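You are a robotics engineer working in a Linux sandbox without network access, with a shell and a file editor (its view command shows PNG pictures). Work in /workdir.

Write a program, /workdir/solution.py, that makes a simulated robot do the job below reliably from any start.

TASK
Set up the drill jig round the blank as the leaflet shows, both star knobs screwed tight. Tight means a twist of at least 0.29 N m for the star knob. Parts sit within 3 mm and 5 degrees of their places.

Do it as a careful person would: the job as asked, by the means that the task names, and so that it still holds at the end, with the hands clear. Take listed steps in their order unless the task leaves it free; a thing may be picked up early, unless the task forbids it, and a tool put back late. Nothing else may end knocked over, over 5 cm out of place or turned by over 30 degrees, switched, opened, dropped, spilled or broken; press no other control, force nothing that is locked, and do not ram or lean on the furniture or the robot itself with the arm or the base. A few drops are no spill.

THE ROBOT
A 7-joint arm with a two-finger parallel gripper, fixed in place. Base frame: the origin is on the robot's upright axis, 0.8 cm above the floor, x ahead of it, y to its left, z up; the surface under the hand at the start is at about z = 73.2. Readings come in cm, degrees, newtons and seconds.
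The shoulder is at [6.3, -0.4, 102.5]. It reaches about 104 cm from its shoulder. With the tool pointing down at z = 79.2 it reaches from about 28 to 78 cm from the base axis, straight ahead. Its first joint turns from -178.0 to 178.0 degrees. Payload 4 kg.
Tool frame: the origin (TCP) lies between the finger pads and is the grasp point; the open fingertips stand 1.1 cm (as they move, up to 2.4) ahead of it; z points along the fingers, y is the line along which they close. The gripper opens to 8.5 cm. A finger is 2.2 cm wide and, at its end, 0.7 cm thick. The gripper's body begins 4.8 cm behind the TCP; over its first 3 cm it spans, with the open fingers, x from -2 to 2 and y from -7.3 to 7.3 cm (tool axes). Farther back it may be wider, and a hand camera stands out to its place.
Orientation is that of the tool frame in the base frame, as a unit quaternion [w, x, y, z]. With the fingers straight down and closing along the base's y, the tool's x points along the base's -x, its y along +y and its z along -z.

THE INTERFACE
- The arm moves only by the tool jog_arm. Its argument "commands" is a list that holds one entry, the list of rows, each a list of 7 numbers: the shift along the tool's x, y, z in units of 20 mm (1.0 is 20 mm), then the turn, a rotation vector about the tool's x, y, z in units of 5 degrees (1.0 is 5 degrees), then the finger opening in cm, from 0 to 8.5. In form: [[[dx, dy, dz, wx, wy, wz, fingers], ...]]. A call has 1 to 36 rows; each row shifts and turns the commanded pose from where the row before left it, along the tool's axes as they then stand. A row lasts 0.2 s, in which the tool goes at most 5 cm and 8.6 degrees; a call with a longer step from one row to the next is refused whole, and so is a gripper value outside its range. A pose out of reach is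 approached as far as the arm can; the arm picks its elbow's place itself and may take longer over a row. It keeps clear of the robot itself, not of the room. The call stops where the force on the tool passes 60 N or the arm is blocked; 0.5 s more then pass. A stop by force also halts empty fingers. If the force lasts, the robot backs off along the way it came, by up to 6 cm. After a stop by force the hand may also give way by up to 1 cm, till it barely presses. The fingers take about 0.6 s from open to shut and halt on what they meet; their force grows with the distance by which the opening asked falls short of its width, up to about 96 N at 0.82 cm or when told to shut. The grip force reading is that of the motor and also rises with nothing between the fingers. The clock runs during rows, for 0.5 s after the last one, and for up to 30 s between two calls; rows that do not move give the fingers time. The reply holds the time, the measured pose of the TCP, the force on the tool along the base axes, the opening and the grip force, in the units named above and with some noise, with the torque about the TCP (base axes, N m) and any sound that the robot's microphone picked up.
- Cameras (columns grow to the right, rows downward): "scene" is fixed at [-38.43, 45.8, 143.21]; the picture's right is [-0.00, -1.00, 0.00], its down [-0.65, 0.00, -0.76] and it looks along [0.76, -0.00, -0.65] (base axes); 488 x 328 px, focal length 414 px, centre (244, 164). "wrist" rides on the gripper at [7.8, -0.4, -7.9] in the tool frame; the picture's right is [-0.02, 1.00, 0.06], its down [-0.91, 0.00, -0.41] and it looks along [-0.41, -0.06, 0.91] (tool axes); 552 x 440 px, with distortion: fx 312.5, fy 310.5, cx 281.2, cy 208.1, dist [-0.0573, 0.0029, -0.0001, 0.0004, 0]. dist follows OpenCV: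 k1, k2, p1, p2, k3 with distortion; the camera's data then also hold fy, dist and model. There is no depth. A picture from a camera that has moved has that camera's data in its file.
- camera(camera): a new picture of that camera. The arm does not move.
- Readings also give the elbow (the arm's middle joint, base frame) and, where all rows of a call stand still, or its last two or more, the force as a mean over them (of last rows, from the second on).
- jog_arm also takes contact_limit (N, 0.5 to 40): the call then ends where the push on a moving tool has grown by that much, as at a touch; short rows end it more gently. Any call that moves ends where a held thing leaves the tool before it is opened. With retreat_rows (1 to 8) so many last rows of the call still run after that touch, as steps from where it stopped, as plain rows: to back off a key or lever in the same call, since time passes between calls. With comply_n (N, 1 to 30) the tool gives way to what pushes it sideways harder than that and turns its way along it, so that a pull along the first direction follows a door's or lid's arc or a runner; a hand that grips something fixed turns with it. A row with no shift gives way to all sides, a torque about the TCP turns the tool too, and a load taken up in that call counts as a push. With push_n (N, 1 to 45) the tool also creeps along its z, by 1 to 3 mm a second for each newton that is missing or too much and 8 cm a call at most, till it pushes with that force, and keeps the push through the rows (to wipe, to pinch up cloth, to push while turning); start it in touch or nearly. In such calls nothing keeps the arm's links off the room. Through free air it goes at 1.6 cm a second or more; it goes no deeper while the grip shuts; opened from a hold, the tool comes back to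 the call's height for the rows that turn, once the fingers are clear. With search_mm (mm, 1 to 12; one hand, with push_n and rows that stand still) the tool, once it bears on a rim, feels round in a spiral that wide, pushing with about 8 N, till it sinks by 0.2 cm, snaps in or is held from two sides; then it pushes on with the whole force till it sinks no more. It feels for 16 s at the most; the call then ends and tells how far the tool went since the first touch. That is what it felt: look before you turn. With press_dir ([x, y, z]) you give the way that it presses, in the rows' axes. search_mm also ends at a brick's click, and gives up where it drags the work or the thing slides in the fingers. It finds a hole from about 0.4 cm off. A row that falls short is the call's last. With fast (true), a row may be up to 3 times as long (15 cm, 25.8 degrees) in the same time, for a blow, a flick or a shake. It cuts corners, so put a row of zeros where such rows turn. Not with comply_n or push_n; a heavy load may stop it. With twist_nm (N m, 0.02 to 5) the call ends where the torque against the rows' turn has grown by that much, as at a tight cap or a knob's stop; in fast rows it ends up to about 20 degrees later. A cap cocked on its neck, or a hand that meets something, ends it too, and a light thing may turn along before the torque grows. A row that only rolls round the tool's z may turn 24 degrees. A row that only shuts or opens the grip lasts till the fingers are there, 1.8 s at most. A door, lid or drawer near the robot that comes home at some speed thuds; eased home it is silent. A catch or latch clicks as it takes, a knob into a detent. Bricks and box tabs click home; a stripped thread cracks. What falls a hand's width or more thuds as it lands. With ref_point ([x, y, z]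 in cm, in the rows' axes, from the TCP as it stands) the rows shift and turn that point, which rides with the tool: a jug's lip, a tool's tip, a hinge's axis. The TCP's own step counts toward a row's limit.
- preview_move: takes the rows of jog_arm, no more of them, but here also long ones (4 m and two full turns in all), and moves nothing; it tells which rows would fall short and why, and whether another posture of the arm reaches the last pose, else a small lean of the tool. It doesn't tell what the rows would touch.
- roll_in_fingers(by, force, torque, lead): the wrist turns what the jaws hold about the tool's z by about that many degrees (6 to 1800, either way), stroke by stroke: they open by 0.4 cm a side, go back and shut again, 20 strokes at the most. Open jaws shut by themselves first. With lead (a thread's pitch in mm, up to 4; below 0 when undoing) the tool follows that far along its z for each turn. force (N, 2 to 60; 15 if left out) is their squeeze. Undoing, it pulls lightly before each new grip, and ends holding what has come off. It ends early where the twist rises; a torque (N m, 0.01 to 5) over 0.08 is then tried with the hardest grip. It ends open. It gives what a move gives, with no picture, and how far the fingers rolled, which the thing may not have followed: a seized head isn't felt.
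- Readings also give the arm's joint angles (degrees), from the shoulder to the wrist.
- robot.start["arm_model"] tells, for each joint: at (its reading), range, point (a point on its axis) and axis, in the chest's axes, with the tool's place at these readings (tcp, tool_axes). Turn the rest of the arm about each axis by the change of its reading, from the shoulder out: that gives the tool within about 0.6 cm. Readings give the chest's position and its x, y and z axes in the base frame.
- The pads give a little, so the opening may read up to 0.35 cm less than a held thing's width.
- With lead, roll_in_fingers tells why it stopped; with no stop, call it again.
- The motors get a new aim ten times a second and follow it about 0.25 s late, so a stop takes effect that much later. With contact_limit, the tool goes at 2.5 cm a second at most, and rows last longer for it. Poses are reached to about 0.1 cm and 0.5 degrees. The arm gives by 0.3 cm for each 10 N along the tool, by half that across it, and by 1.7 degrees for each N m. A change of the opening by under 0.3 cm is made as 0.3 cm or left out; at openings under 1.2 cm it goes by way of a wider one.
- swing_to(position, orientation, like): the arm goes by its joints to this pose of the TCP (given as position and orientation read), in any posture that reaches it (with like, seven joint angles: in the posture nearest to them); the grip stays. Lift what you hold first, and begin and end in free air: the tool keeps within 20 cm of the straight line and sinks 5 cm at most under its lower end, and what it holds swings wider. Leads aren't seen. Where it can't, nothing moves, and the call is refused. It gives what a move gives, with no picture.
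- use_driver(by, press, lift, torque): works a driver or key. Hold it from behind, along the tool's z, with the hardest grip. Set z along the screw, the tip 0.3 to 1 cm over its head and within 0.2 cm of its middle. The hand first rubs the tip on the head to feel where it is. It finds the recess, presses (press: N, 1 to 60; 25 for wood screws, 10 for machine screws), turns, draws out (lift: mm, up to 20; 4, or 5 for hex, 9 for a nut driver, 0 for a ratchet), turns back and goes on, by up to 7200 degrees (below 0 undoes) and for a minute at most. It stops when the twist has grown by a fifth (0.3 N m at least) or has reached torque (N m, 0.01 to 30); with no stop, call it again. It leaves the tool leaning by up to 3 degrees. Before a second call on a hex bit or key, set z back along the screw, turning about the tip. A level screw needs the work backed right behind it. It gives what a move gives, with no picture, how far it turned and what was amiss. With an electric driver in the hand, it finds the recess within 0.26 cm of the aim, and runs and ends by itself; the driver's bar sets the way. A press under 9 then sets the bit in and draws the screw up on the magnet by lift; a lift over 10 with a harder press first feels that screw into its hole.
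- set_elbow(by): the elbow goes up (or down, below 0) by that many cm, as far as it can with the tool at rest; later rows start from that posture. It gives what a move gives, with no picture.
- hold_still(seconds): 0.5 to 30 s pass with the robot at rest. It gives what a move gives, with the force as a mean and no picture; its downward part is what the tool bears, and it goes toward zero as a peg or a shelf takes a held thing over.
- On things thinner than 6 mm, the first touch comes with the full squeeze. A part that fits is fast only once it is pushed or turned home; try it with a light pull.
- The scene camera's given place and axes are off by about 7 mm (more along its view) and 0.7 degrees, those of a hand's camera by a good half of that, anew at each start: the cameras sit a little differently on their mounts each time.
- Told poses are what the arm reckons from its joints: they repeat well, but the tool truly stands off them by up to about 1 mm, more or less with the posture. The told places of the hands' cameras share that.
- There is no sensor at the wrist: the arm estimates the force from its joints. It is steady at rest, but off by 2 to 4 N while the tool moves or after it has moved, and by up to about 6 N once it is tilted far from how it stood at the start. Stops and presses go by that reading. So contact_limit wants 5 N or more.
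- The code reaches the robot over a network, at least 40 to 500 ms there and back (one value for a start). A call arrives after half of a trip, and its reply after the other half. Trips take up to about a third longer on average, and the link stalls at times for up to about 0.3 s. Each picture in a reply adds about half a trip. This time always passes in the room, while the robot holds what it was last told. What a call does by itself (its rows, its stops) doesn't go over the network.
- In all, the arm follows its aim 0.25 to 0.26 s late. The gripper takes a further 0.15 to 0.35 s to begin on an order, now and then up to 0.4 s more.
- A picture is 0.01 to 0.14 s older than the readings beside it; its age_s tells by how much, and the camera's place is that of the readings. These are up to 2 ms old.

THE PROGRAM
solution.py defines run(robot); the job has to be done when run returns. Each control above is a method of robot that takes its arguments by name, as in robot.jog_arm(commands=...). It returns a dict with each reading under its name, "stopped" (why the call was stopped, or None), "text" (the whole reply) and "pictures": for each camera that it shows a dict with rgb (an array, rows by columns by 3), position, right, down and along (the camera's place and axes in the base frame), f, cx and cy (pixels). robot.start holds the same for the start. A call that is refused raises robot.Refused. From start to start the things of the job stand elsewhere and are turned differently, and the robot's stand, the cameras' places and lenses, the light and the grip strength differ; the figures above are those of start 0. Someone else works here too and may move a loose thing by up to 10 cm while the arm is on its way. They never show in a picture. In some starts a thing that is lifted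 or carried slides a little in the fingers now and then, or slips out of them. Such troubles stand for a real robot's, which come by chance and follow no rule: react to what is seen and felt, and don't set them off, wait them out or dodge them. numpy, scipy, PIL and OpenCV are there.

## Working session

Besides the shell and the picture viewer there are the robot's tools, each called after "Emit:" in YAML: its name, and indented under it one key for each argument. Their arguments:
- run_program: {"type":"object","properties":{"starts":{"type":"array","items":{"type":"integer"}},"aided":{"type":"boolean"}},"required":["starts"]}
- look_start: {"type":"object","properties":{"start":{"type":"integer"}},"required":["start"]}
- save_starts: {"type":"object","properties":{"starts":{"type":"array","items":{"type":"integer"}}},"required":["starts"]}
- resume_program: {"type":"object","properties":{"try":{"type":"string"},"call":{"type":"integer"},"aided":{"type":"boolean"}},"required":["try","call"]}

Start 0 reads:
t: 0.0
position: [39.37, 28.85, 103.83]
orientation: [0.0, 0.0, 1.0, 0.0]
wrist_force: [0.0, 0.0, 0.0]
moment: [0.0, 0.0, 0.0]
opening: 8.53
grasp_force: 0.1
joint angles: [33.9, 19.3, -9.6, 84.7, 3.3, 76.2, 136.2]
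elbow: [17.8, 7.31, 142.2]
chest position: [-0.01, 0.01, 102.48]
chest axes: [[1.0, 0.0, 0.0], [0.0, 1.0, 0.0], [0.0, 0.0, 1.0]]
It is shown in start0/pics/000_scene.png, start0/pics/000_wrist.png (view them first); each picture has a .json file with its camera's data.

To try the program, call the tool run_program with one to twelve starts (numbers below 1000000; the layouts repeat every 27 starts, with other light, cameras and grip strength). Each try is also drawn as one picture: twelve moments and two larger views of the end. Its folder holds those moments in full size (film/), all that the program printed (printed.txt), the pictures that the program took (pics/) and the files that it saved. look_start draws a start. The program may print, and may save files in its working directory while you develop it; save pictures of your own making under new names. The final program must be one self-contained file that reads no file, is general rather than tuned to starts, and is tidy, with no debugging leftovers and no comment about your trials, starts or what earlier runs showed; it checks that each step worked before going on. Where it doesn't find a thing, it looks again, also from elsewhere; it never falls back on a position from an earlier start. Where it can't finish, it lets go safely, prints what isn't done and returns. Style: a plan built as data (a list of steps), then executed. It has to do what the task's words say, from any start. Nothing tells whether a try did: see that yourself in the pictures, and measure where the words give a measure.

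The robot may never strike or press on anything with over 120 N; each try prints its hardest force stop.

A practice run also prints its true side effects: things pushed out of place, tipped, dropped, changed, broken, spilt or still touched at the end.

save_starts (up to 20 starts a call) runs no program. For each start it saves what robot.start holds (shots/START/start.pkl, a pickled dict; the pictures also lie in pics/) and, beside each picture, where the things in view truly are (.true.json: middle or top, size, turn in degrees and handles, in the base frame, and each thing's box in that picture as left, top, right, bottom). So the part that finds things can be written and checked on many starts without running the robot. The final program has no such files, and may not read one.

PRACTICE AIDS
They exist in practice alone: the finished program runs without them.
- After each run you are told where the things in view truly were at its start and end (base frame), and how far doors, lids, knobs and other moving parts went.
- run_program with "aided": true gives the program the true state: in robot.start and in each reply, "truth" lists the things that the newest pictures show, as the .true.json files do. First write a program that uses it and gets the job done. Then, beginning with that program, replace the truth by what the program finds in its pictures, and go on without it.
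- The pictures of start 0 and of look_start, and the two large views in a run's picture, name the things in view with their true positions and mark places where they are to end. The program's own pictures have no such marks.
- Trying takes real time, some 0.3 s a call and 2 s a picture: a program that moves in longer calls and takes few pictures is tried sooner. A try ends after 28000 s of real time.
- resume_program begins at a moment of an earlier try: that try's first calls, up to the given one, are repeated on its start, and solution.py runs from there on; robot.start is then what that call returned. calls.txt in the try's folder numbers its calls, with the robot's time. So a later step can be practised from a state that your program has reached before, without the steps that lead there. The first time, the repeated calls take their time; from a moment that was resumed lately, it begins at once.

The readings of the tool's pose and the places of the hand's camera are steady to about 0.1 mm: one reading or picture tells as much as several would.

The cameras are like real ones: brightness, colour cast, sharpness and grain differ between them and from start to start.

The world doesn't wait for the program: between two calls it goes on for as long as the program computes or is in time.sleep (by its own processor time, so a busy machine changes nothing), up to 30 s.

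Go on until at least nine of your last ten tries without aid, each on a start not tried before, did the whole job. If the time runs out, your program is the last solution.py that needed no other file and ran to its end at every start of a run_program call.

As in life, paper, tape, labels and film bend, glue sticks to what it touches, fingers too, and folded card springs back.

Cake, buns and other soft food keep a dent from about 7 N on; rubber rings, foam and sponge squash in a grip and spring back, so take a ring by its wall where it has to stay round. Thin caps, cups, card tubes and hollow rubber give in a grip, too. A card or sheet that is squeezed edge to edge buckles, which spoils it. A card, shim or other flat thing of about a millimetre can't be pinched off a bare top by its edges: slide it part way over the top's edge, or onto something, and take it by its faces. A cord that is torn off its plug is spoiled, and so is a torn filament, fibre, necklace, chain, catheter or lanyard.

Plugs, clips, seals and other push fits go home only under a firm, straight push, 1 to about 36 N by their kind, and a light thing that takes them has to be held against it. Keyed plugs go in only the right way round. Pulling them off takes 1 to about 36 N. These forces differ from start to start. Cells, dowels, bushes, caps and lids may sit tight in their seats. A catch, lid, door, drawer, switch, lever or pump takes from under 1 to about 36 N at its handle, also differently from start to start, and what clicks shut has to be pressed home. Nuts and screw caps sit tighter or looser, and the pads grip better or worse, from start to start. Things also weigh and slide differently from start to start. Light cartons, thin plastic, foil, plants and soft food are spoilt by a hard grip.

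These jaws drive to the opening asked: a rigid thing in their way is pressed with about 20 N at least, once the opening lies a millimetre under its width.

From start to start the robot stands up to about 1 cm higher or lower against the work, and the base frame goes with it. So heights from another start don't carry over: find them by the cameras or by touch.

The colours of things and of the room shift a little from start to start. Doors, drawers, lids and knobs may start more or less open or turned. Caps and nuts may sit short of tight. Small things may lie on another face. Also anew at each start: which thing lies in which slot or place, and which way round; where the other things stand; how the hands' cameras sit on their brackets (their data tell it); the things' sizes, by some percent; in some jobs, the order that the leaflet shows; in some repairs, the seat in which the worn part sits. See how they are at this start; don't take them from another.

```bash
cd /workdir && ls -laR . | head -50 && cat start0/pics/*.json
```

```text
.:
total 16
drwxr-xr-x  4 agent agent 4096 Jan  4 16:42 .
drwxr-xr-x 22 root  root  4096 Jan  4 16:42 ..
drwxr-xr-x  2 agent agent 4096 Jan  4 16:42 pics
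drwxr-xr-x  3 agent agent 4096 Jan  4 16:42 start0

./pics:
total 8
drwxr-xr-x 2 agent agent 4096 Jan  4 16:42 .
drwxr-xr-x 4 agent agent 4096 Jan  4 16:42 ..

./start0:
total 12
drwxr-xr-x 3 agent agent 4096 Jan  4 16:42 .
drwxr-xr-x 4 agent agent 4096 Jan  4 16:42 ..
drwxr-xr-x 2 agent agent 4096 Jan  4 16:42 pics

./start0/pics:
total 652
drwxr-xr-x 2 agent agent   4096 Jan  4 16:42 .
drwxr-xr-x 3 agent agent   4096 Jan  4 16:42 ..
-rw-r--r-- 1 agent agent    192 Jan  1  1970 000_scene.json
-rw-r--r-- 1 agent agent 265335 Jan  1  1970 000_scene.png
-rw-r--r-- 1 agent agent    276 Jan  1  1970 000_wrist.json
-rw-r--r-- 1 agent agent 384317 Jan  1  1970 000_wrist.png
{"position": [-38.43, 45.8, 143.21], "right": [-0.0036, -1.0, 0.0], "down": [-0.647, 0.0023, -0.7625], "along": [0.7625, -0.0028, -0.647], "f": 413.9, "cx": 244.0, "cy": 164.0, "age_s": 0.039}{"position": [31.62, 28.47, 111.68], "right": [0.0233, 0.9982, -0.0549], "down": [0.9128, 0.0012, 0.4085], "along": [0.4078, -0.0596, -0.9112], "f": 312.5, "cx": 281.2, "cy": 208.1, "fy": 310.5, "dist": [-0.0573, 0.0029, -0.0001, 0.0004, 0], "model": "radial", "age_s": 0.036}
```

View /workdir/start0/pics/000_scene.png

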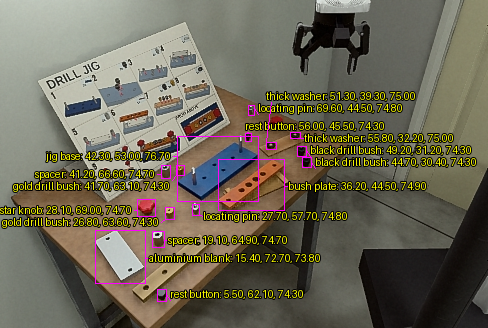

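View /workdir/start0/pics/000_wrist.png

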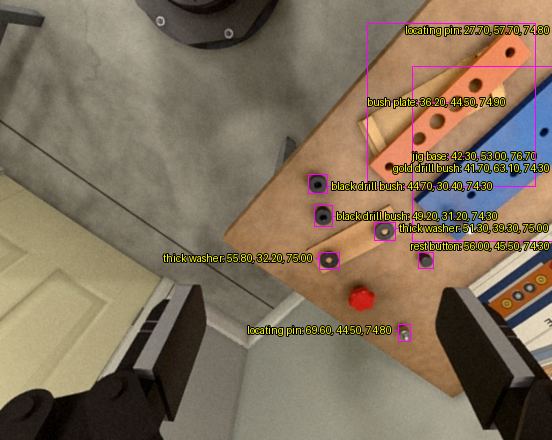

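Emit:
save_starts:
  starts: [0,1,2,3,4,5,6,7,8,9,10,11,12,13,14,15,16,17,18,19]

```text
shots/0: start.pkl, pics/000_scene.true.json, pics/000_wrist.true.json
shots/1: start.pkl, pics/000_scene.true.json, pics/000_wrist.true.json
shots/2: start.pkl, pics/000_scene.true.json, pics/000_wrist.true.json
shots/3: start.pkl, pics/000_scene.true.json, pics/000_wrist.true.json
shots/4: start.pkl, pics/000_scene.true.json, pics/000_wrist.true.json
shots/5: start.pkl, pics/000_scene.true.json, pics/000_wrist.true.json
shots/6: start.pkl, pics/000_scene.true.json, pics/000_wrist.true.json
shots/7: start.pkl, pics/000_scene.true.json, pics/000_wrist.true.json
shots/8: start.pkl, pics/000_scene.true.json, pics/000_wrist.true.json
shots/9: start.pkl, pics/000_scene.true.json, pics/000_wrist.true.json
shots/10: start.pkl, pics/000_scene.true.json, pics/000_wrist.true.json
shots/11: start.pkl, pics/000_scene.true.json, pics/000_wrist.true.json
shots/12: start.pkl, pics/000_scene.true.json, pics/000_wrist.true.json
shots/13: start.pkl, pics/000_scene.true.json, pics/000_wrist.true.json
shots/14: start.pkl, pics/000_scene.true.json, pics/000_wrist.true.json
shots/15: start.pkl, pics/000_scene.true.json, pics/000_wrist.true.json
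shots/16: start.pkl, pics/000_scene.true.json, pics/000_wrist.true.json
shots/17: start.pkl, pics/000_scene.true.json, pics/000_wrist.true.json
shots/18: start.pkl, pics/000_scene.true.json, pics/000_wrist.true.json
shots/19: start.pkl, pics/000_scene.true.json, pics/000_wrist.true.json
```

```bash
cd /workdir && ls -R shots | head -30; cat shots/0/pics/*scene*.true.json; nproc; free -g; python3 -V; python3 -c "import cv2, scipy, numpy; print(cv2.__version__, scipy.__version__, numpy.__version__)"; pip list 2>/dev/null
```

```text
shots:
0
1
10
11
12
13
14
15
16
17
18
19
2
3
4
5
6
7
8
9

shots/0:
pics
start.pkl

shots/0/pics:
000_scene.json
000_scene.png
000_scene.true.json
{"time_s": 0.0, "things": [{"name": "jig base", "centre": [42.3, 53.0, 76.7], "size": [20.9, 8.4, 6.8], "yaw": -41.0, "tilt": 0, "foot_top_z": [73.2, 80.1], "box": [177, 136, 258, 201]}, {"name": "locating pin", "centre": [69.6, 44.5, 74.8], "size": [1.7, 1.7, 3.1], "yaw": -61.0, "tilt": 0, "foot_top_z": [73.2, 76.3], "box": [248, 105, 254, 115]}, {"name": "rest button", "centre": [5.5, 62.1, 74.3], "size": [1.7, 1.7, 2.2], "yaw": 57.0, "tilt": 0, "foot_top_z": [73.2, 75.4], "box": [157, 289, 166, 301]}, {"name": "locating pin", "centre": [27.7, 57.7, 74.8], "size": [1.7, 1.7, 3.1], "yaw": -15.0, "tilt": 0, "foot_top_z": [73.2, 76.3], "box": [192, 204, 199, 215]}, {"name": "rest button", "centre": [56.0, 45.5, 74.3], "size": [1.7, 1.7, 2.2], "yaw": -102.0, "tilt": 0, "foot_top_z": [73.2, 75.4], "box": [245, 133, 251, 141]}, {"name": "aluminium blank", "centre": [15.4, 72.7, 73.8], "size": [12.7, 5.0, 1.1], "yaw": 39.0, "tilt": 0, "foot_top_z": [73.2, 74.4], "box": [95, 230, 145, 283]}, {"name": "bush plate", "centre": [36.2, 44.5, 74.9], "size": [19.8, 3.7, 0.9], "yaw": 138.0, "tilt": 0, "foot_top_z":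 [74.4, 75.4], "box": [218, 159, 284, 210]}, {"name": "gold drill bush", "centre": [26.8, 63.6, 74.3], "size": [2.0, 2.0, 2.2], "yaw": -7.0, "tilt": 0, "foot_top_z": [73.2, 75.4], "box": [165, 207, 174, 219]}, {"name": "black drill bush", "centre": [44.7, 30.4, 74.3], "size": [2.2, 2.2, 2.2], "yaw": 65.0, "tilt": 0, "foot_top_z": [73.2, 75.4], "box": [302, 157, 311, 167]}, {"name": "black drill bush", "centre": [49.2, 31.2, 74.3], "size": [2.2, 2.2, 2.2], "yaw": 178.0, "tilt": 0, "foot_top_z": [73.2, 75.4], "box": [297, 146, 306, 156]}, {"name": "gold drill bush", "centre": [41.7, 63.1, 74.3], "size": [2.0, 2.0, 2.2], "yaw": 85.0, "tilt": 0, "foot_top_z": [73.2, 75.4], "box": [176, 165, 184, 175]}, {"name": "spacer", "centre": [41.2, 66.6, 74.7], "size": [2.1, 2.1, 2.8], "yaw": -61.0, "tilt": 0, "foot_top_z": [73.3, 76.1], "box": [161, 165, 170, 178]}, {"name": "thick washer", "centre": [51.3, 39.3, 75.0], "size": [2.6, 2.6, 0.5], "yaw": 126.0, "tilt": 0, "foot_top_z": [74.8, 75.3], "box": [266, 142, 276, 149]}, {"name": "spacer", "centre": [19.1, 64.9, 74.7], "size": [2.1, 2.1, 2.8], "yaw": -161.0, "tilt": 0, "foot_top_z": [73.3, 76.1], "box": [152, 231, 164, 247]}, {"name": "thick washer", "centre": [55.8, 32.2, 75.0], "size": [2.6, 2.6, 0.5], "yaw": -77.0, "tilt": 0, "foot_top_z": [74.8, 75.3], "box": [290, 132, 300, 138]}, {"name": "star knob", "centre": [28.1, 69.0, 74.7], "size": [3.7, 3.7, 2.9], "yaw": -165.0, "tilt": 0, "foot_top_z": [73.3, 76.2], "box": [137, 199, 155, 216]}]}2
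               total        used        free      shared  buff/cache   available
Mem:               3           0           3           0           0           3
Swap:              0           0           0
Python 3.13.15
4.12.0 1.16.1 2.3.5
```

```bash
cd /workdir && cat > /tmp/a.py <<'E'
import pickle, json, numpy as np
s=pickle.load(open('shots/0/start.pkl','rb'))
for k,v in s.items():
    if k=='pictures':
        for c,p in v.items(): print(c,{a:(b if a!='rgb' else b.shape) for a,b in p.items()})
    else: print(k,v)
print(open('shots/0/pics/000_wrist.true.json').read())
E
python3 /tmp/a.py
cat > /tmp/m.py <<'E'
from PIL import Image
for nm,cam in (('sc','scene'),('wr','wrist')):
  for b in range(2):
    ims=[Image.open(f'shots/{i}/pics/000_{cam}.png') for i in range(b*9,b*9+9)]
    w,h=ims[0].size
    M=Image.new('RGB',(w*3,h*3))
    for i,im in enumerate(ims): M.paste(im,((i%3)*w,(i//3)*h))
    M.save(f'/tmp/{nm}{b}.png')
im=Image.open('shots/0/pics/000_scene.png'); im.resize((im.width*3,im.height*3),Image.LANCZOS).save('/tmp/s0.png')
E
python3 /tmp/m.py
```

```text
stopped None
text t: 0.0
position: [39.37, 28.85, 103.83]
orientation: [0.0, 0.0, 1.0, 0.0]
wrist_force: [0.0, 0.0, 0.0]
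moment: [0.0, 0.0, 0.0]
opening: 8.53
grasp_force: 0.1
joint angles: [33.9, 19.3, -9.6, 84.7, 3.3, 76.2, 136.2]
elbow: [17.8, 7.31, 142.2]
chest position: [-0.01, 0.01, 102.48]
chest axes: [[1.0, 0.0, 0.0], [0.0, 1.0, 0.0], [0.0, 0.0, 1.0]]
t 0.0
position [39.37, 28.85, 103.83]
orientation [0.0, 0.0, 1.0, 0.0]
wrist_force [0.0, 0.0, 0.0]
moment [0.0, 0.0, 0.0]
opening 8.53
grasp_force 0.1
joint angles [33.9, 19.3, -9.6, 84.7, 3.3, 76.2, 136.2]
elbow [17.8, 7.31, 142.2]
chest position [-0.01, 0.01, 102.48]
chest axes [[1.0, 0.0, 0.0], [0.0, 1.0, 0.0], [0.0, 0.0, 1.0]]
scene {'position': array([-38.43,  45.8 , 143.21]), 'right': array([-0.0036, -1.    ,  0.    ]), 'down': array([-0.647 ,  0.0023, -0.7625]), 'along': array([ 0.7625, -0.0028, -0.647 ]), 'f': 413.9, 'cx': 244.0, 'cy': 164.0, 'age_s': 0.039, 'rgb': (328, 488, 3)}
wrist {'position': array([ 31.62,  28.47, 111.68]), 'right': array([ 0.0233,  0.9982, -0.0549]), 'down': array([0.9128, 0.0012, 0.4085]), 'along': array([ 0.4078, -0.0596, -0.9112]), 'f': 312.5, 'cx': 281.2, 'cy': 208.1, 'fy': 310.5, 'dist': array([-0.0573,  0.0029, -0.0001,  0.0004,  0.    ]), 'model': 'radial', 'age_s': 0.036, 'rgb': (440, 552, 3)}
arm_model {'at': [33.91, 19.34, -9.62, 84.71, 3.27, 76.25, 136.19], 'range': [[-175.0, 175.0], [-126.0, 126.0], [-175.0, 175.0], [2.0, 145.0], [-175.0, 175.0], [-117.0, 117.0], [-175.0, 175.0]], 'point': [[6.0, 0.0, -12.84], [6.3, -0.45, 0.0], [12.44, 2.91, 19.85], [17.79, 7.26, 39.74], [31.97, 21.74, 34.81], [39.39, 28.87, 32.29], [39.37, 28.87, 15.54]], 'axis': [[0.0, 0.0, 1.0], [-0.5579, 0.8299, 0.0], [-0.2749, -0.1848, -0.9436], [-0.6809, 0.7302, 0.0554], [-0.7013, -0.672, 0.2381], [-0.6919, 0.722, 0.0], [0.0002, 0.0002, 1.0]], 'slides': [False, False, False, False, False, False, False], 'tcp': [39.37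, 28.87, 1.34], 'tool_axes': [[-1.0, 0.0005, 0.0002], [0.0005, 1.0, -0.0002], [-0.0002, -0.0002, -1.0]]}
{"time_s": 0.0, "things": [{"name": "jig base", "centre": [42.3, 53.0, 76.7], "size": [20.9, 8.4, 6.8], "yaw": -41.0, "tilt": 0, "foot_top_z": [73.2, 80.1], "box": [412, 66, 584, 241]}, {"name": "locating pin", "centre": [69.6, 44.5, 74.8], "size": [1.7, 1.7, 3.1], "yaw": -61.0, "tilt": 0, "foot_top_z": [73.2, 76.3], "box": [398, 324, 410, 341]}, {"name": "rest button", "centre": [5.5, 62.1, 74.3], "size": [1.7, 1.7, 2.2], "yaw": 57.0, "tilt": 0, "foot_top_z": [73.2, 75.4]}, {"name": "locating pin", "centre": [27.7, 57.7, 74.8], "size": [1.7, 1.7, 3.1], "yaw": -15.0, "tilt": 0, "foot_top_z": [73.2, 76.3], "box": [566, 23, 579, 41]}, {"name": "rest button", "centre": [56.0, 45.5, 74.3], "size": [1.7, 1.7, 2.2], "yaw": -102.0, "tilt": 0, "foot_top_z": [73.2, 75.4], "box": [418, 252, 433, 268]}, {"name": "aluminium blank", "centre": [15.4, 72.7, 73.8], "size": [12.7, 5.0, 1.1], "yaw": 39.0, "tilt": 0, "foot_top_z": [73.2, 74.4]}, {"name": "bush plate", "centre": [36.2, 44.5, 74.9], "size": [19.8, 3.7, 0.9], "yaw": 138.0, "tilt": 0, "foot_top_z": [74.4, 75.4], "box": [367, 23, 535, 186]}, {"name": "gold drill bush", "centre": [26.8, 63.6, 74.3], "size": [2.0, 2.0, 2.2], "yaw": -7.0, "tilt": 0, "foot_top_z": [73.2, 75.4]}, {"name": "black drill bush", "centre": [44.7, 30.4, 74.3], "size": [2.2, 2.2, 2.2], "yaw": 65.0, "tilt": 0, "foot_top_z": [73.2, 75.4], "box": [308, 174, 327, 193]}, {"name": "black drill bush", "centre": [49.2, 31.2, 74.3], "size": [2.2, 2.2, 2.2], "yaw": 178.0, "tilt": 0, "foot_top_z": [73.2, 75.4], "box": [314, 205, 332, 226]}, {"name": "gold drill bush", "centre": [41.7, 63.1, 74.3], "size": [2.0, 2.0, 2.2], "yaw": 85.0, "tilt": 0, "foot_top_z": [73.2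, 75.4], "box": [573, 152, 584, 169]}, {"name": "spacer", "centre": [41.2, 66.6, 74.7], "size": [2.1, 2.1, 2.8], "yaw": -61.0, "tilt": 0, "foot_top_z": [73.3, 76.1]}, {"name": "thick washer", "centre": [51.3, 39.3, 75.0], "size": [2.6, 2.6, 0.5], "yaw": 126.0, "tilt": 0, "foot_top_z": [74.8, 75.3], "box": [374, 222, 395, 240]}, {"name": "spacer", "centre": [19.1, 64.9, 74.7], "size": [2.1, 2.1, 2.8], "yaw": -161.0, "tilt": 0, "foot_top_z": [73.3, 76.1]}, {"name": "thick washer", "centre": [55.8, 32.2, 75.0], "size": [2.6, 2.6, 0.5], "yaw": -77.0, "tilt": 0, "foot_top_z": [74.8, 75.3], "box": [319, 252, 339, 269]}, {"name": "star knob", "centre": [28.1, 69.0, 74.7], "size": [3.7, 3.7, 2.9], "yaw": -165.0, "tilt": 0, "foot_top_z": [73.3, 76.2]}]}
```

View /tmp/s0.png

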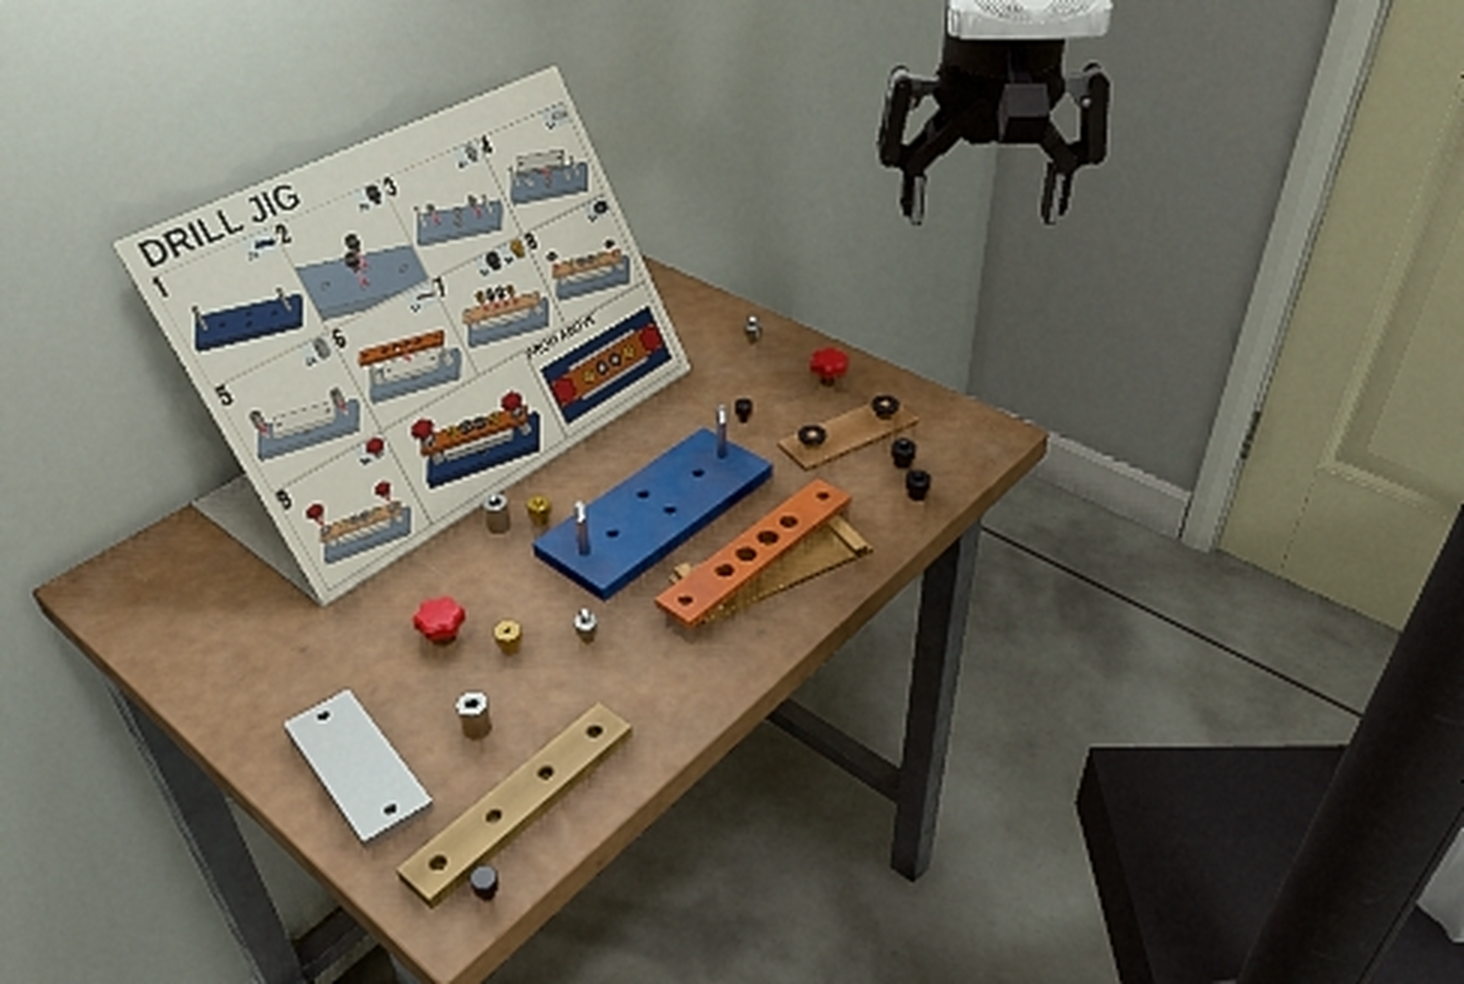

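View /tmp/sc0.png

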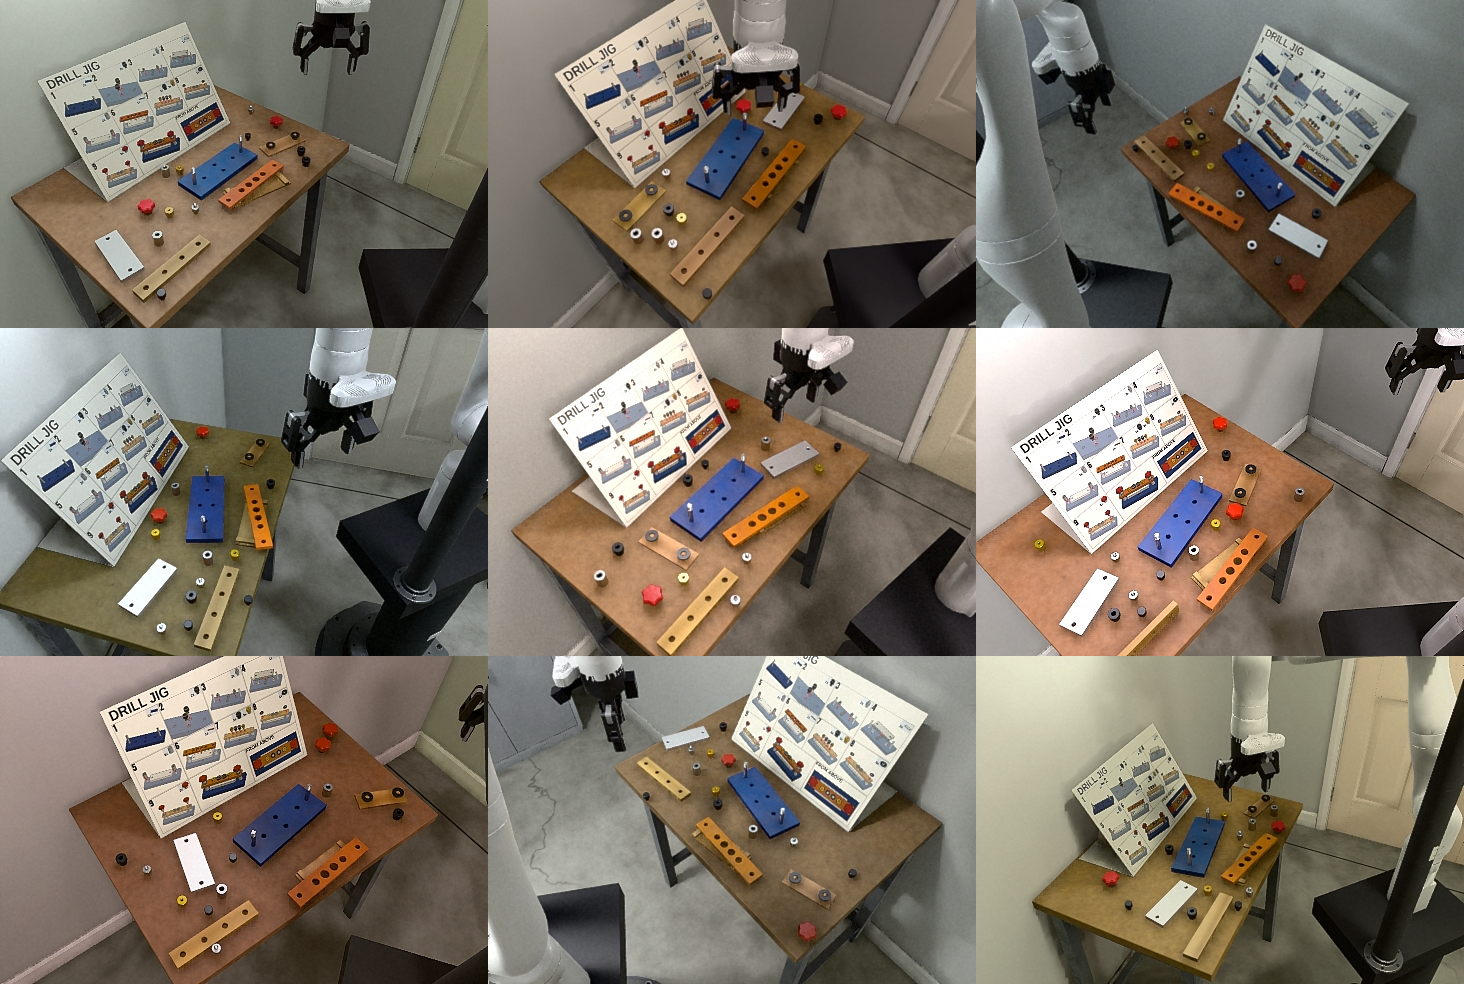

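View /tmp/wr0.png

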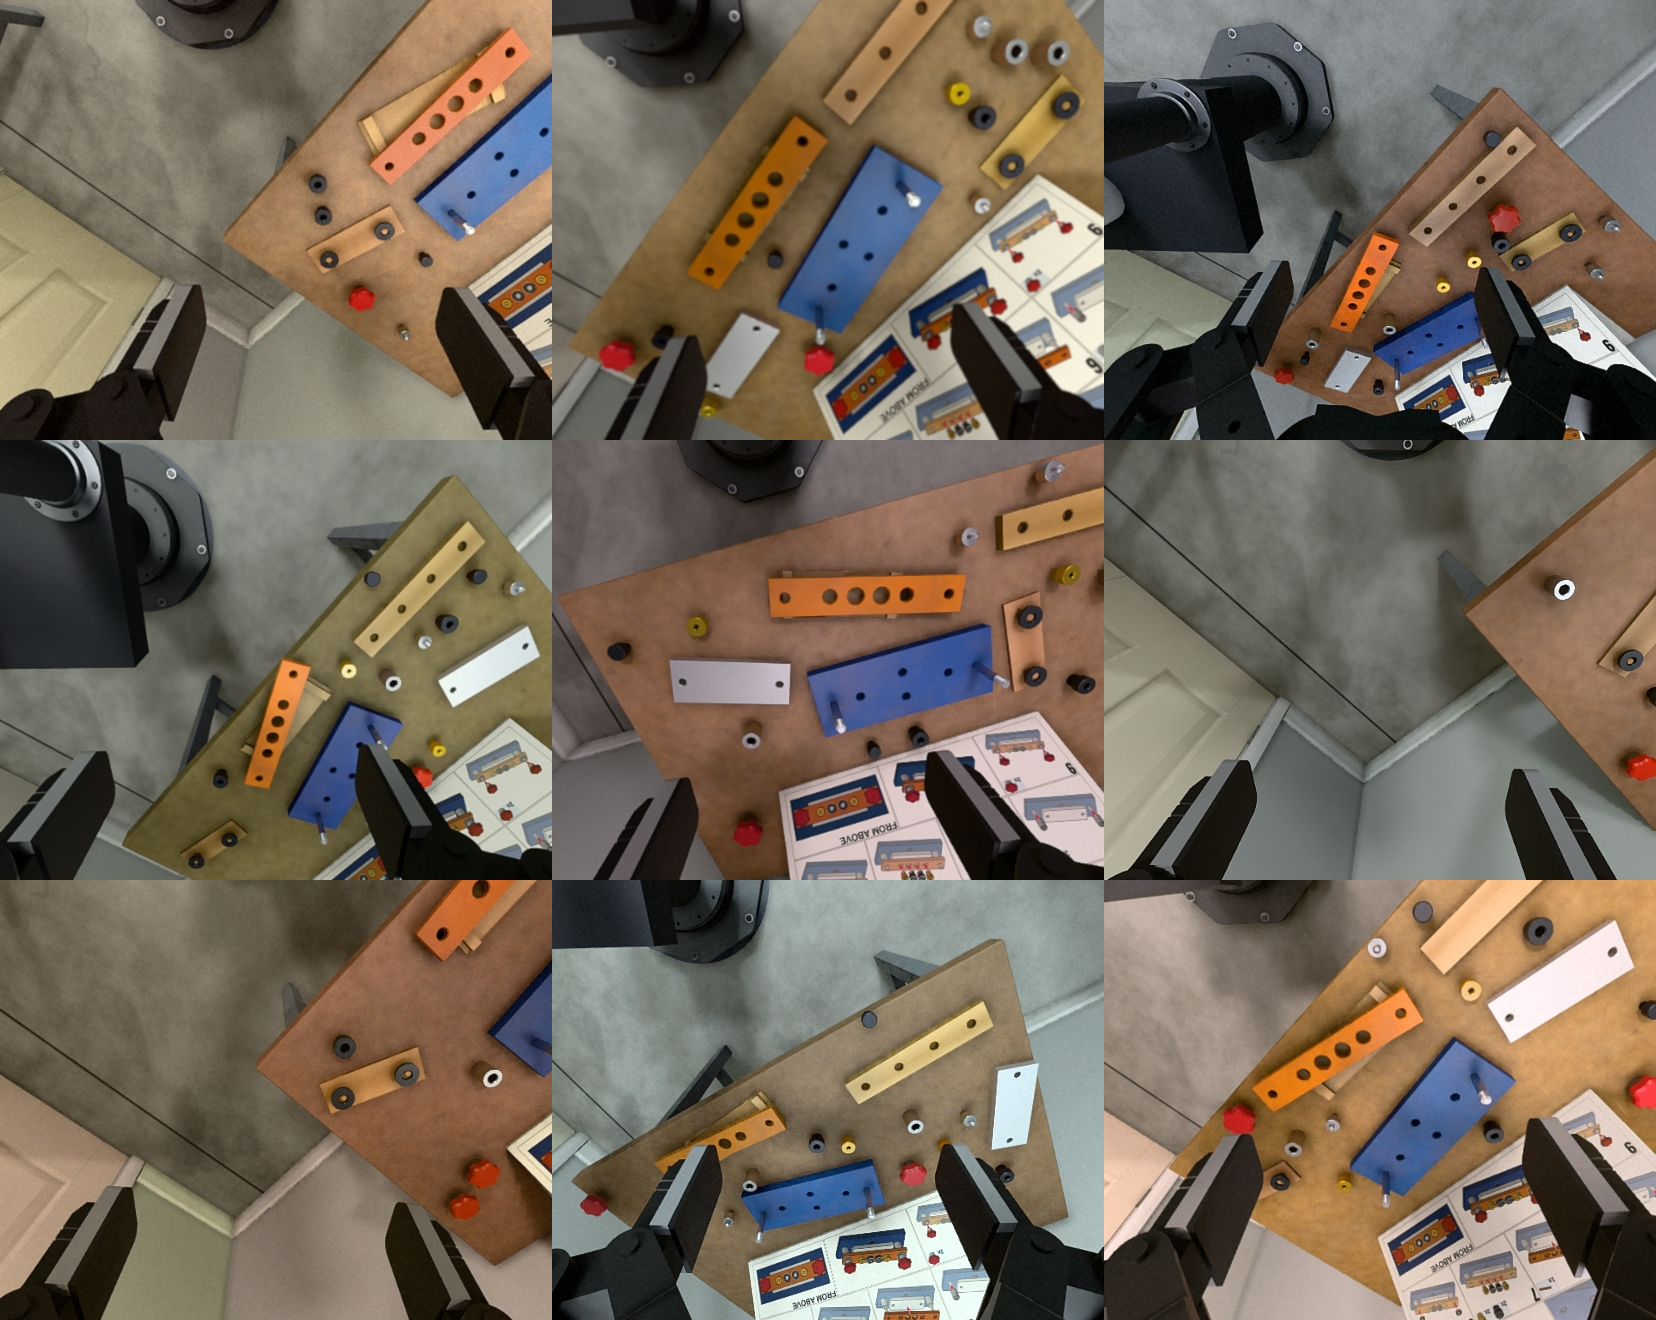

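Emit:
save_starts:
  starts: [20,21,22,23,24,25,26,27,28,29,30,31,32,33,54,55,56,81,82,83]

```text
shots/20: start.pkl, pics/000_scene.true.json, pics/000_wrist.true.json
shots/21: start.pkl, pics/000_scene.true.json, pics/000_wrist.true.json
shots/22: start.pkl, pics/000_scene.true.json, pics/000_wrist.true.json
shots/23: start.pkl, pics/000_scene.true.json, pics/000_wrist.true.json
shots/24: start.pkl, pics/000_scene.true.json, pics/000_wrist.true.json
shots/25: start.pkl, pics/000_scene.true.json, pics/000_wrist.true.json
shots/26: start.pkl, pics/000_scene.true.json, pics/000_wrist.true.json
shots/27: start.pkl, pics/000_scene.true.json, pics/000_wrist.true.json
shots/28: start.pkl, pics/000_scene.true.json, pics/000_wrist.true.json
shots/29: start.pkl, pics/000_scene.true.json, pics/000_wrist.true.json
shots/30: start.pkl, pics/000_scene.true.json, pics/000_wrist.true.json
shots/31: start.pkl, pics/000_scene.true.json, pics/000_wrist.true.json
shots/32: start.pkl, pics/000_scene.true.json, pics/000_wrist.true.json
shots/33: start.pkl, pics/000_scene.true.json, pics/000_wrist.true.json
shots/54: start.pkl, pics/000_scene.true.json, pics/000_wrist.true.json
shots/55: start.pkl, pics/000_scene.true.json, pics/000_wrist.true.json
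shots/56: start.pkl, pics/000_scene.true.json, pics/000_wrist.true.json
shots/81: start.pkl, pics/000_scene.true.json, pics/000_wrist.true.json
shots/82: start.pkl, pics/000_scene.true.json, pics/000_wrist.true.json
shots/83: start.pkl, pics/000_scene.true.json, pics/000_wrist.true.json
```

Emit:
look_start:
  start: 4

```text
t: 0.0
position: [47.45, 9.54, 102.07]
orientation: [0.001, 0.001, 1.0, 0.0]
wrist_force: [0.0, 0.0, 0.0]
moment: [0.0, 0.0, 0.0]
opening: 8.52
grasp_force: 0.1
joint angles: [-22.4, 25.6, -52.6, 89.2, 20.8, 75.4, 147.2]
elbow: [22.08, -7.5, 140.6]
chest position: [-0.01, 0.02, 102.49]
chest axes: [[1.0, -0.0002, 0.0], [0.0002, 1.0, 0.0], [0.0, 0.0, 1.0]]
pictures: runs/003_start4/pics/000_scene.png, runs/003_start4/pics/000_wrist.png
```

```bash
cd /workdir && cat > /tmp/b.py <<'E'
import pickle, json, numpy as np, os
from scipy.spatial.transform import Rotation as R
np.set_printoptions(precision=2,suppress=True,linewidth=200)
for i in sorted(int(x) for x in os.listdir('shots')):
    s=pickle.load(open(f'shots/{i}/start.pkl','rb'))
    t=json.load(open(f'shots/{i}/pics/000_scene.true.json'))['things']
    b=[x for x in t if x['name']=='jig base'][0]
    w=s['pictures']['wrist']
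    q=s['orientation']; Rm=R.from_quat([q[1],q[2],q[3],q[0]]).as_matrix()
    rad=[np.hypot(x['centre'][0]-6,x['centre'][1]) for x in t]
    print(i,len(t),s['position'],'base',b['centre'],b['size'],b['yaw'],'cam',Rm.T@(w['position']-s['position']),Rm.T@w['along'],w['f'],w['rgb'].shape[:2],w['dist'][:2],'r %.0f %.0f'%(min(rad),max(rad)))
E
python3 /tmp/b.py
```

```text
0 16 [39.37, 28.85, 103.83] base [42.3, 53.0, 76.7] [20.9, 8.4, 6.8] -41.0 cam [ 7.75 -0.38 -7.85] [-0.41 -0.06  0.91] 312.5 (440, 552) [-0.06  0.  ] r 49 78
1 16 [31.24, 37.5, 105.77] base [43.3, 42.0, 78.8] [24.0, 9.7, 7.8] -34.0 cam [ 8.47  0.2  -8.21] [-0.38  0.06  0.92] 342.0 (440, 552) [-0.03 -0.  ] r 43 70
2 16 [-3.29, 44.66, 102.29] base [33.9, 54.3, 78.0] [23.3, 9.4, 7.6] -47.0 cam [ 8.27  0.28 -8.15] [-0.49 -0.02  0.87] 277.4 (440, 552) [-0.02  0.03] r 43 78
3 16 [7.58, 36.85, 107.58] base [33.3, 50.5, 77.5] [21.7, 8.7, 7.1] -22.0 cam [ 7.83  0.66 -8.17] [-0.38  0.05  0.92] 331.8 (440, 552) [-0.  0.] r 43 70
4 16 [47.45, 9.54, 102.07] base [56.3, 22.6, 78.6] [23.5, 9.4, 7.7] -79.0 cam [ 8.09  0.29 -7.69] [-0.36  0.07  0.93] 287.6 (440, 552) [-0. -0.] r 41 73
5 16 [45.97, 2.42, 107.04] base [40.8, 50.1, 77.6] [22.6, 9.1, 7.4] -35.0 cam [ 8.26  0.61 -7.76] [-0.42 -0.03  0.91] 331.5 (440, 552) [-0.03  0.02] r 45 88
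6 16 [45.2, 8.43, 106.86] base [37.2, 42.5, 78.5] [22.5, 9.0, 7.3] 152.0 cam [ 8.17 -0.45 -7.82] [-0.46  0.06  0.89] 361.1 (440, 552) [-0.06  0.02] r 36 74
7 16 [22.93, 39.84, 102.06] base [53.6, 38.6, 77.5] [21.9, 8.8, 7.1] -72.0 cam [ 7.8  -0.47 -7.68] [-0.49  0.01  0.87] 301.4 (440, 552) [-0.06  0.01] r 44 81
8 16 [26.03, 37.84, 107.19] base [47.1, 42.1, 78.4] [24.1, 9.7, 7.8] -38.0 cam [ 7.36  0.06 -7.76] [-0.48 -0.07  0.87] 347.7 (440, 552) [-0.03  0.01] r 41 79
9 16 [43.79, 32.13, 105.47] base [30.0, 51.1, 78.2] [21.9, 8.8, 7.1] -39.0 cam [ 8.38 -0.41 -8.32] [-0.39  0.01  0.92] 329.3 (440, 552) [-0.05  0.02] r 37 75
10 16 [12.0, 48.91, 101.2] base [52.5, 35.9, 77.4] [21.9, 8.8, 7.1] 131.0 cam [ 8.34  0.65 -8.17] [-0.39  0.02  0.92] 343.2 (440, 552) [-0.05  0.01] r 37 65
11 16 [42.59, 7.87, 109.21] base [60.0, 19.7, 76.9] [23.5, 9.4, 7.7] -92.0 cam [ 8.27  0.61 -8.23] [-0.39  0.01  0.92] 285.8 (440, 552) [ 0.   -0.01] r 33 84
12 16 [-1.79, 45.93, 101.77] base [36.9, 39.2, 78.0] [21.8, 8.8, 7.1] -32.0 cam [ 7.44 -0.54 -7.69] [-0.36  0.04  0.93] 343.2 (440, 552) [-0.04 -0.01] r 34 71
13 16 [49.08, -19.63, 102.4] base [59.1, 16.6, 77.9] [22.8, 9.1, 7.4] -73.0 cam [ 8.37 -0.57 -7.96] [-0.39  0.03  0.92] 320.9 (440, 552) [-0.03  0.01] r 40 80
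14 16 [-7.68, 45.34, 99.72] base [36.4, 63.3, 77.5] [21.4, 8.6, 7.0] -44.0 cam [ 8.07  0.29 -8.21] [-0.46 -0.01  0.89] 343.5 (440, 552) [-0.06  0.02] r 47 88
15 16 [-8.92, 45.06, 100.87] base [29.1, 54.8, 78.8] [24.3, 9.7, 7.9] -36.0 cam [ 7.75  0.38 -8.03] [-0.38  0.    0.93] 308.2 (440, 552) [-0. -0.] r 40 77
16 16 [26.67, 37.45, 108.06] base [39.7, 57.6, 77.5] [22.9, 9.2, 7.5] -38.0 cam [ 7.58 -0.42 -8.04] [-0.5   0.03  0.87] 338.0 (440, 552) [-0.05  0.02] r 48 88
17 16 [45.55, 29.65, 106.43] base [29.8, 50.9, 77.2] [23.5, 9.5, 7.7] -32.0 cam [ 7.79  0.06 -7.99] [-0.4  -0.    0.92] 312.8 (440, 552) [-0.06  0.02] r 40 78
18 16 [42.27, 8.75, 106.51] base [43.5, 42.3, 78.0] [24.0, 9.7, 7.8] -62.0 cam [ 7.75  0.66 -8.19] [-0.44  0.01  0.9 ] 294.7 (440, 552) [ 0.01 -0.01] r 41 76
19 16 [44.8, 10.26, 105.95] base [40.9, 44.8, 77.1] [21.2, 8.5, 6.9] -45.0 cam [ 7.65  0.69 -8.04] [-0.4  -0.02  0.92] 308.9 (440, 552) [-0.07  0.02] r 41 80
20 16 [11.03, 40.78, 99.45] base [31.7, 52.9, 77.2] [21.4, 8.6, 7.0] -61.0 cam [ 7.6  -0.48 -8.14] [-0.35 -0.04  0.93] 326.9 (440, 552) [-0.04  0.01] r 44 85
21 16 [13.79, 46.36, 104.75] base [51.4, 40.2, 78.1] [21.9, 8.8, 7.2] -58.0 cam [ 7.65 -0.36 -7.89] [-0.5   0.03  0.86] 294.1 (440, 552) [-0.06  0.02] r 47 70
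22 16 [40.41, 21.96, 109.39] base [47.0, 50.8, 77.4] [22.1, 8.9, 7.2] 121.0 cam [ 8.5   0.09 -8.37] [-0.47  0.03  0.88] 350.4 (440, 552) [-0.05 -0.01] r 46 78
23 16 [19.34, 37.64, 105.34] base [43.2, 48.6, 78.2] [23.2, 9.3, 7.5] -54.0 cam [ 7.93 -0.06 -8.36] [-0.4   0.04  0.92] 324.9 (440, 552) [-0.06  0.02] r 43 77
24 16 [45.75, 5.18, 103.53] base [57.5, 32.7, 77.7] [21.8, 8.7, 7.1] -70.0 cam [ 7.45 -0.18 -7.7 ] [-0.45  0.01  0.89] 275.9 (440, 552) [-0.01 -0.  ] r 45 88
25 16 [17.48, 42.53, 108.27] base [49.7, 42.7, 78.5] [21.6, 8.7, 7.0] -49.0 cam [ 8.33  0.3  -7.94] [-0.5   0.    0.87] 326.5 (440, 552) [-0. -0.] r 45 78
26 16 [10.93, 35.97, 110.32] base [57.8, 30.2, 78.6] [22.1, 8.9, 7.2] -37.0 cam [ 7.79 -0.35 -7.85] [-0.38 -0.03  0.92] 348.6 (440, 552) [-0.06  0.01] r 44 82
27 16 [35.75, 28.92, 101.88] base [42.3, 53.0, 76.7] [20.9, 8.4, 6.8] -41.0 cam [ 7.52 -0.24 -7.69] [-0.47  0.02  0.88] 319.7 (440, 552) [-0.01 -0.01] r 49 78
28 16 [16.35, 42.98, 108.28] base [43.3, 42.0, 78.8] [24.0, 9.7, 7.8] -34.0 cam [ 7.67 -0.52 -8.  ] [-0.47  0.05  0.88] 291.2 (440, 552) [-0.    0.02] r 43 70
29 16 [33.69, 30.13, 100.16] base [33.9, 54.3, 78.0] [23.3, 9.4, 7.6] -47.0 cam [ 7.96 -0.06 -8.07] [-0.41 -0.01  0.91] 335.7 (440, 552) [-0.   -0.01] r 43 78
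30 16 [15.15, 43.45, 104.28] base [33.3, 50.5, 77.5] [21.7, 8.7, 7.1] -22.0 cam [ 7.98  0.25 -8.33] [-0.49  0.02  0.87] 318.7 (440, 552) [-0.07  0.02] r 43 70
31 16 [45.75, 4.4, 106.08] base [56.3, 22.6, 78.6] [23.5, 9.4, 7.7] -79.0 cam [ 7.74 -0.02 -7.91] [-0.45 -0.03  0.89] 342.1 (440, 552) [-0.01  0.02] r 41 73
32 16 [48.31, 7.39, 102.27] base [40.8, 50.1, 77.6] [22.6, 9.1, 7.4] -35.0 cam [ 7.5  -0.46 -7.78] [-0.45 -0.05  0.89] 341.1 (440, 552) [-0.03  0.01] r 45 88
33 16 [45.74, 4.62, 106.25] base [37.2, 42.5, 78.5] [22.5, 9.0, 7.3] 152.0 cam [ 7.53 -0.06 -8.08] [-0.38  0.05  0.92] 302.9 (440, 552) [-0.   -0.01] r 36 74
54 16 [11.32, 44.5, 99.45] base [42.3, 53.0, 76.7] [20.9, 8.4, 6.8] -41.0 cam [ 7.34  0.46 -7.71] [-0.47  0.03  0.88] 301.8 (440, 552) [-0.03  0.  ] r 49 78
55 16 [43.14, 15.88, 109.65] base [43.3, 42.0, 78.8] [24.0, 9.7, 7.8] -34.0 cam [ 7.6   0.66 -8.03] [-0.37  0.03  0.93] 324.4 (440, 552) [-0.02  0.  ] r 43 70
56 16 [11.52, 46.05, 101.47] base [33.9, 54.3, 78.0] [23.3, 9.4, 7.6] -47.0 cam [ 8.4   0.12 -8.07] [-0.4   0.05  0.91] 283.3 (440, 552) [-0.    0.01] r 43 78
81 16 [18.93, 41.93, 107.38] base [42.3, 53.0, 76.7] [20.9, 8.4, 6.8] -41.0 cam [ 7.88  0.42 -7.99] [-0.4   0.02  0.92] 306.8 (440, 552) [-0.06  0.02] r 49 78
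82 16 [0.0, 41.91, 108.81] base [43.3, 42.0, 78.8] [24.0, 9.7, 7.8] -34.0 cam [ 8.23 -0.31 -7.74] [-0.43  0.01  0.9 ] 323.8 (440, 552) [-0.03  0.01] r 43 70
83 16 [8.73, 44.67, 102.8] base [33.9, 54.3, 78.0] [23.3, 9.4, 7.6] -47.0 cam [ 7.49 -0.17 -7.87] [-0.38  0.04  0.92] 356.5 (440, 552) [-0.07  0.01] r 43 78
```

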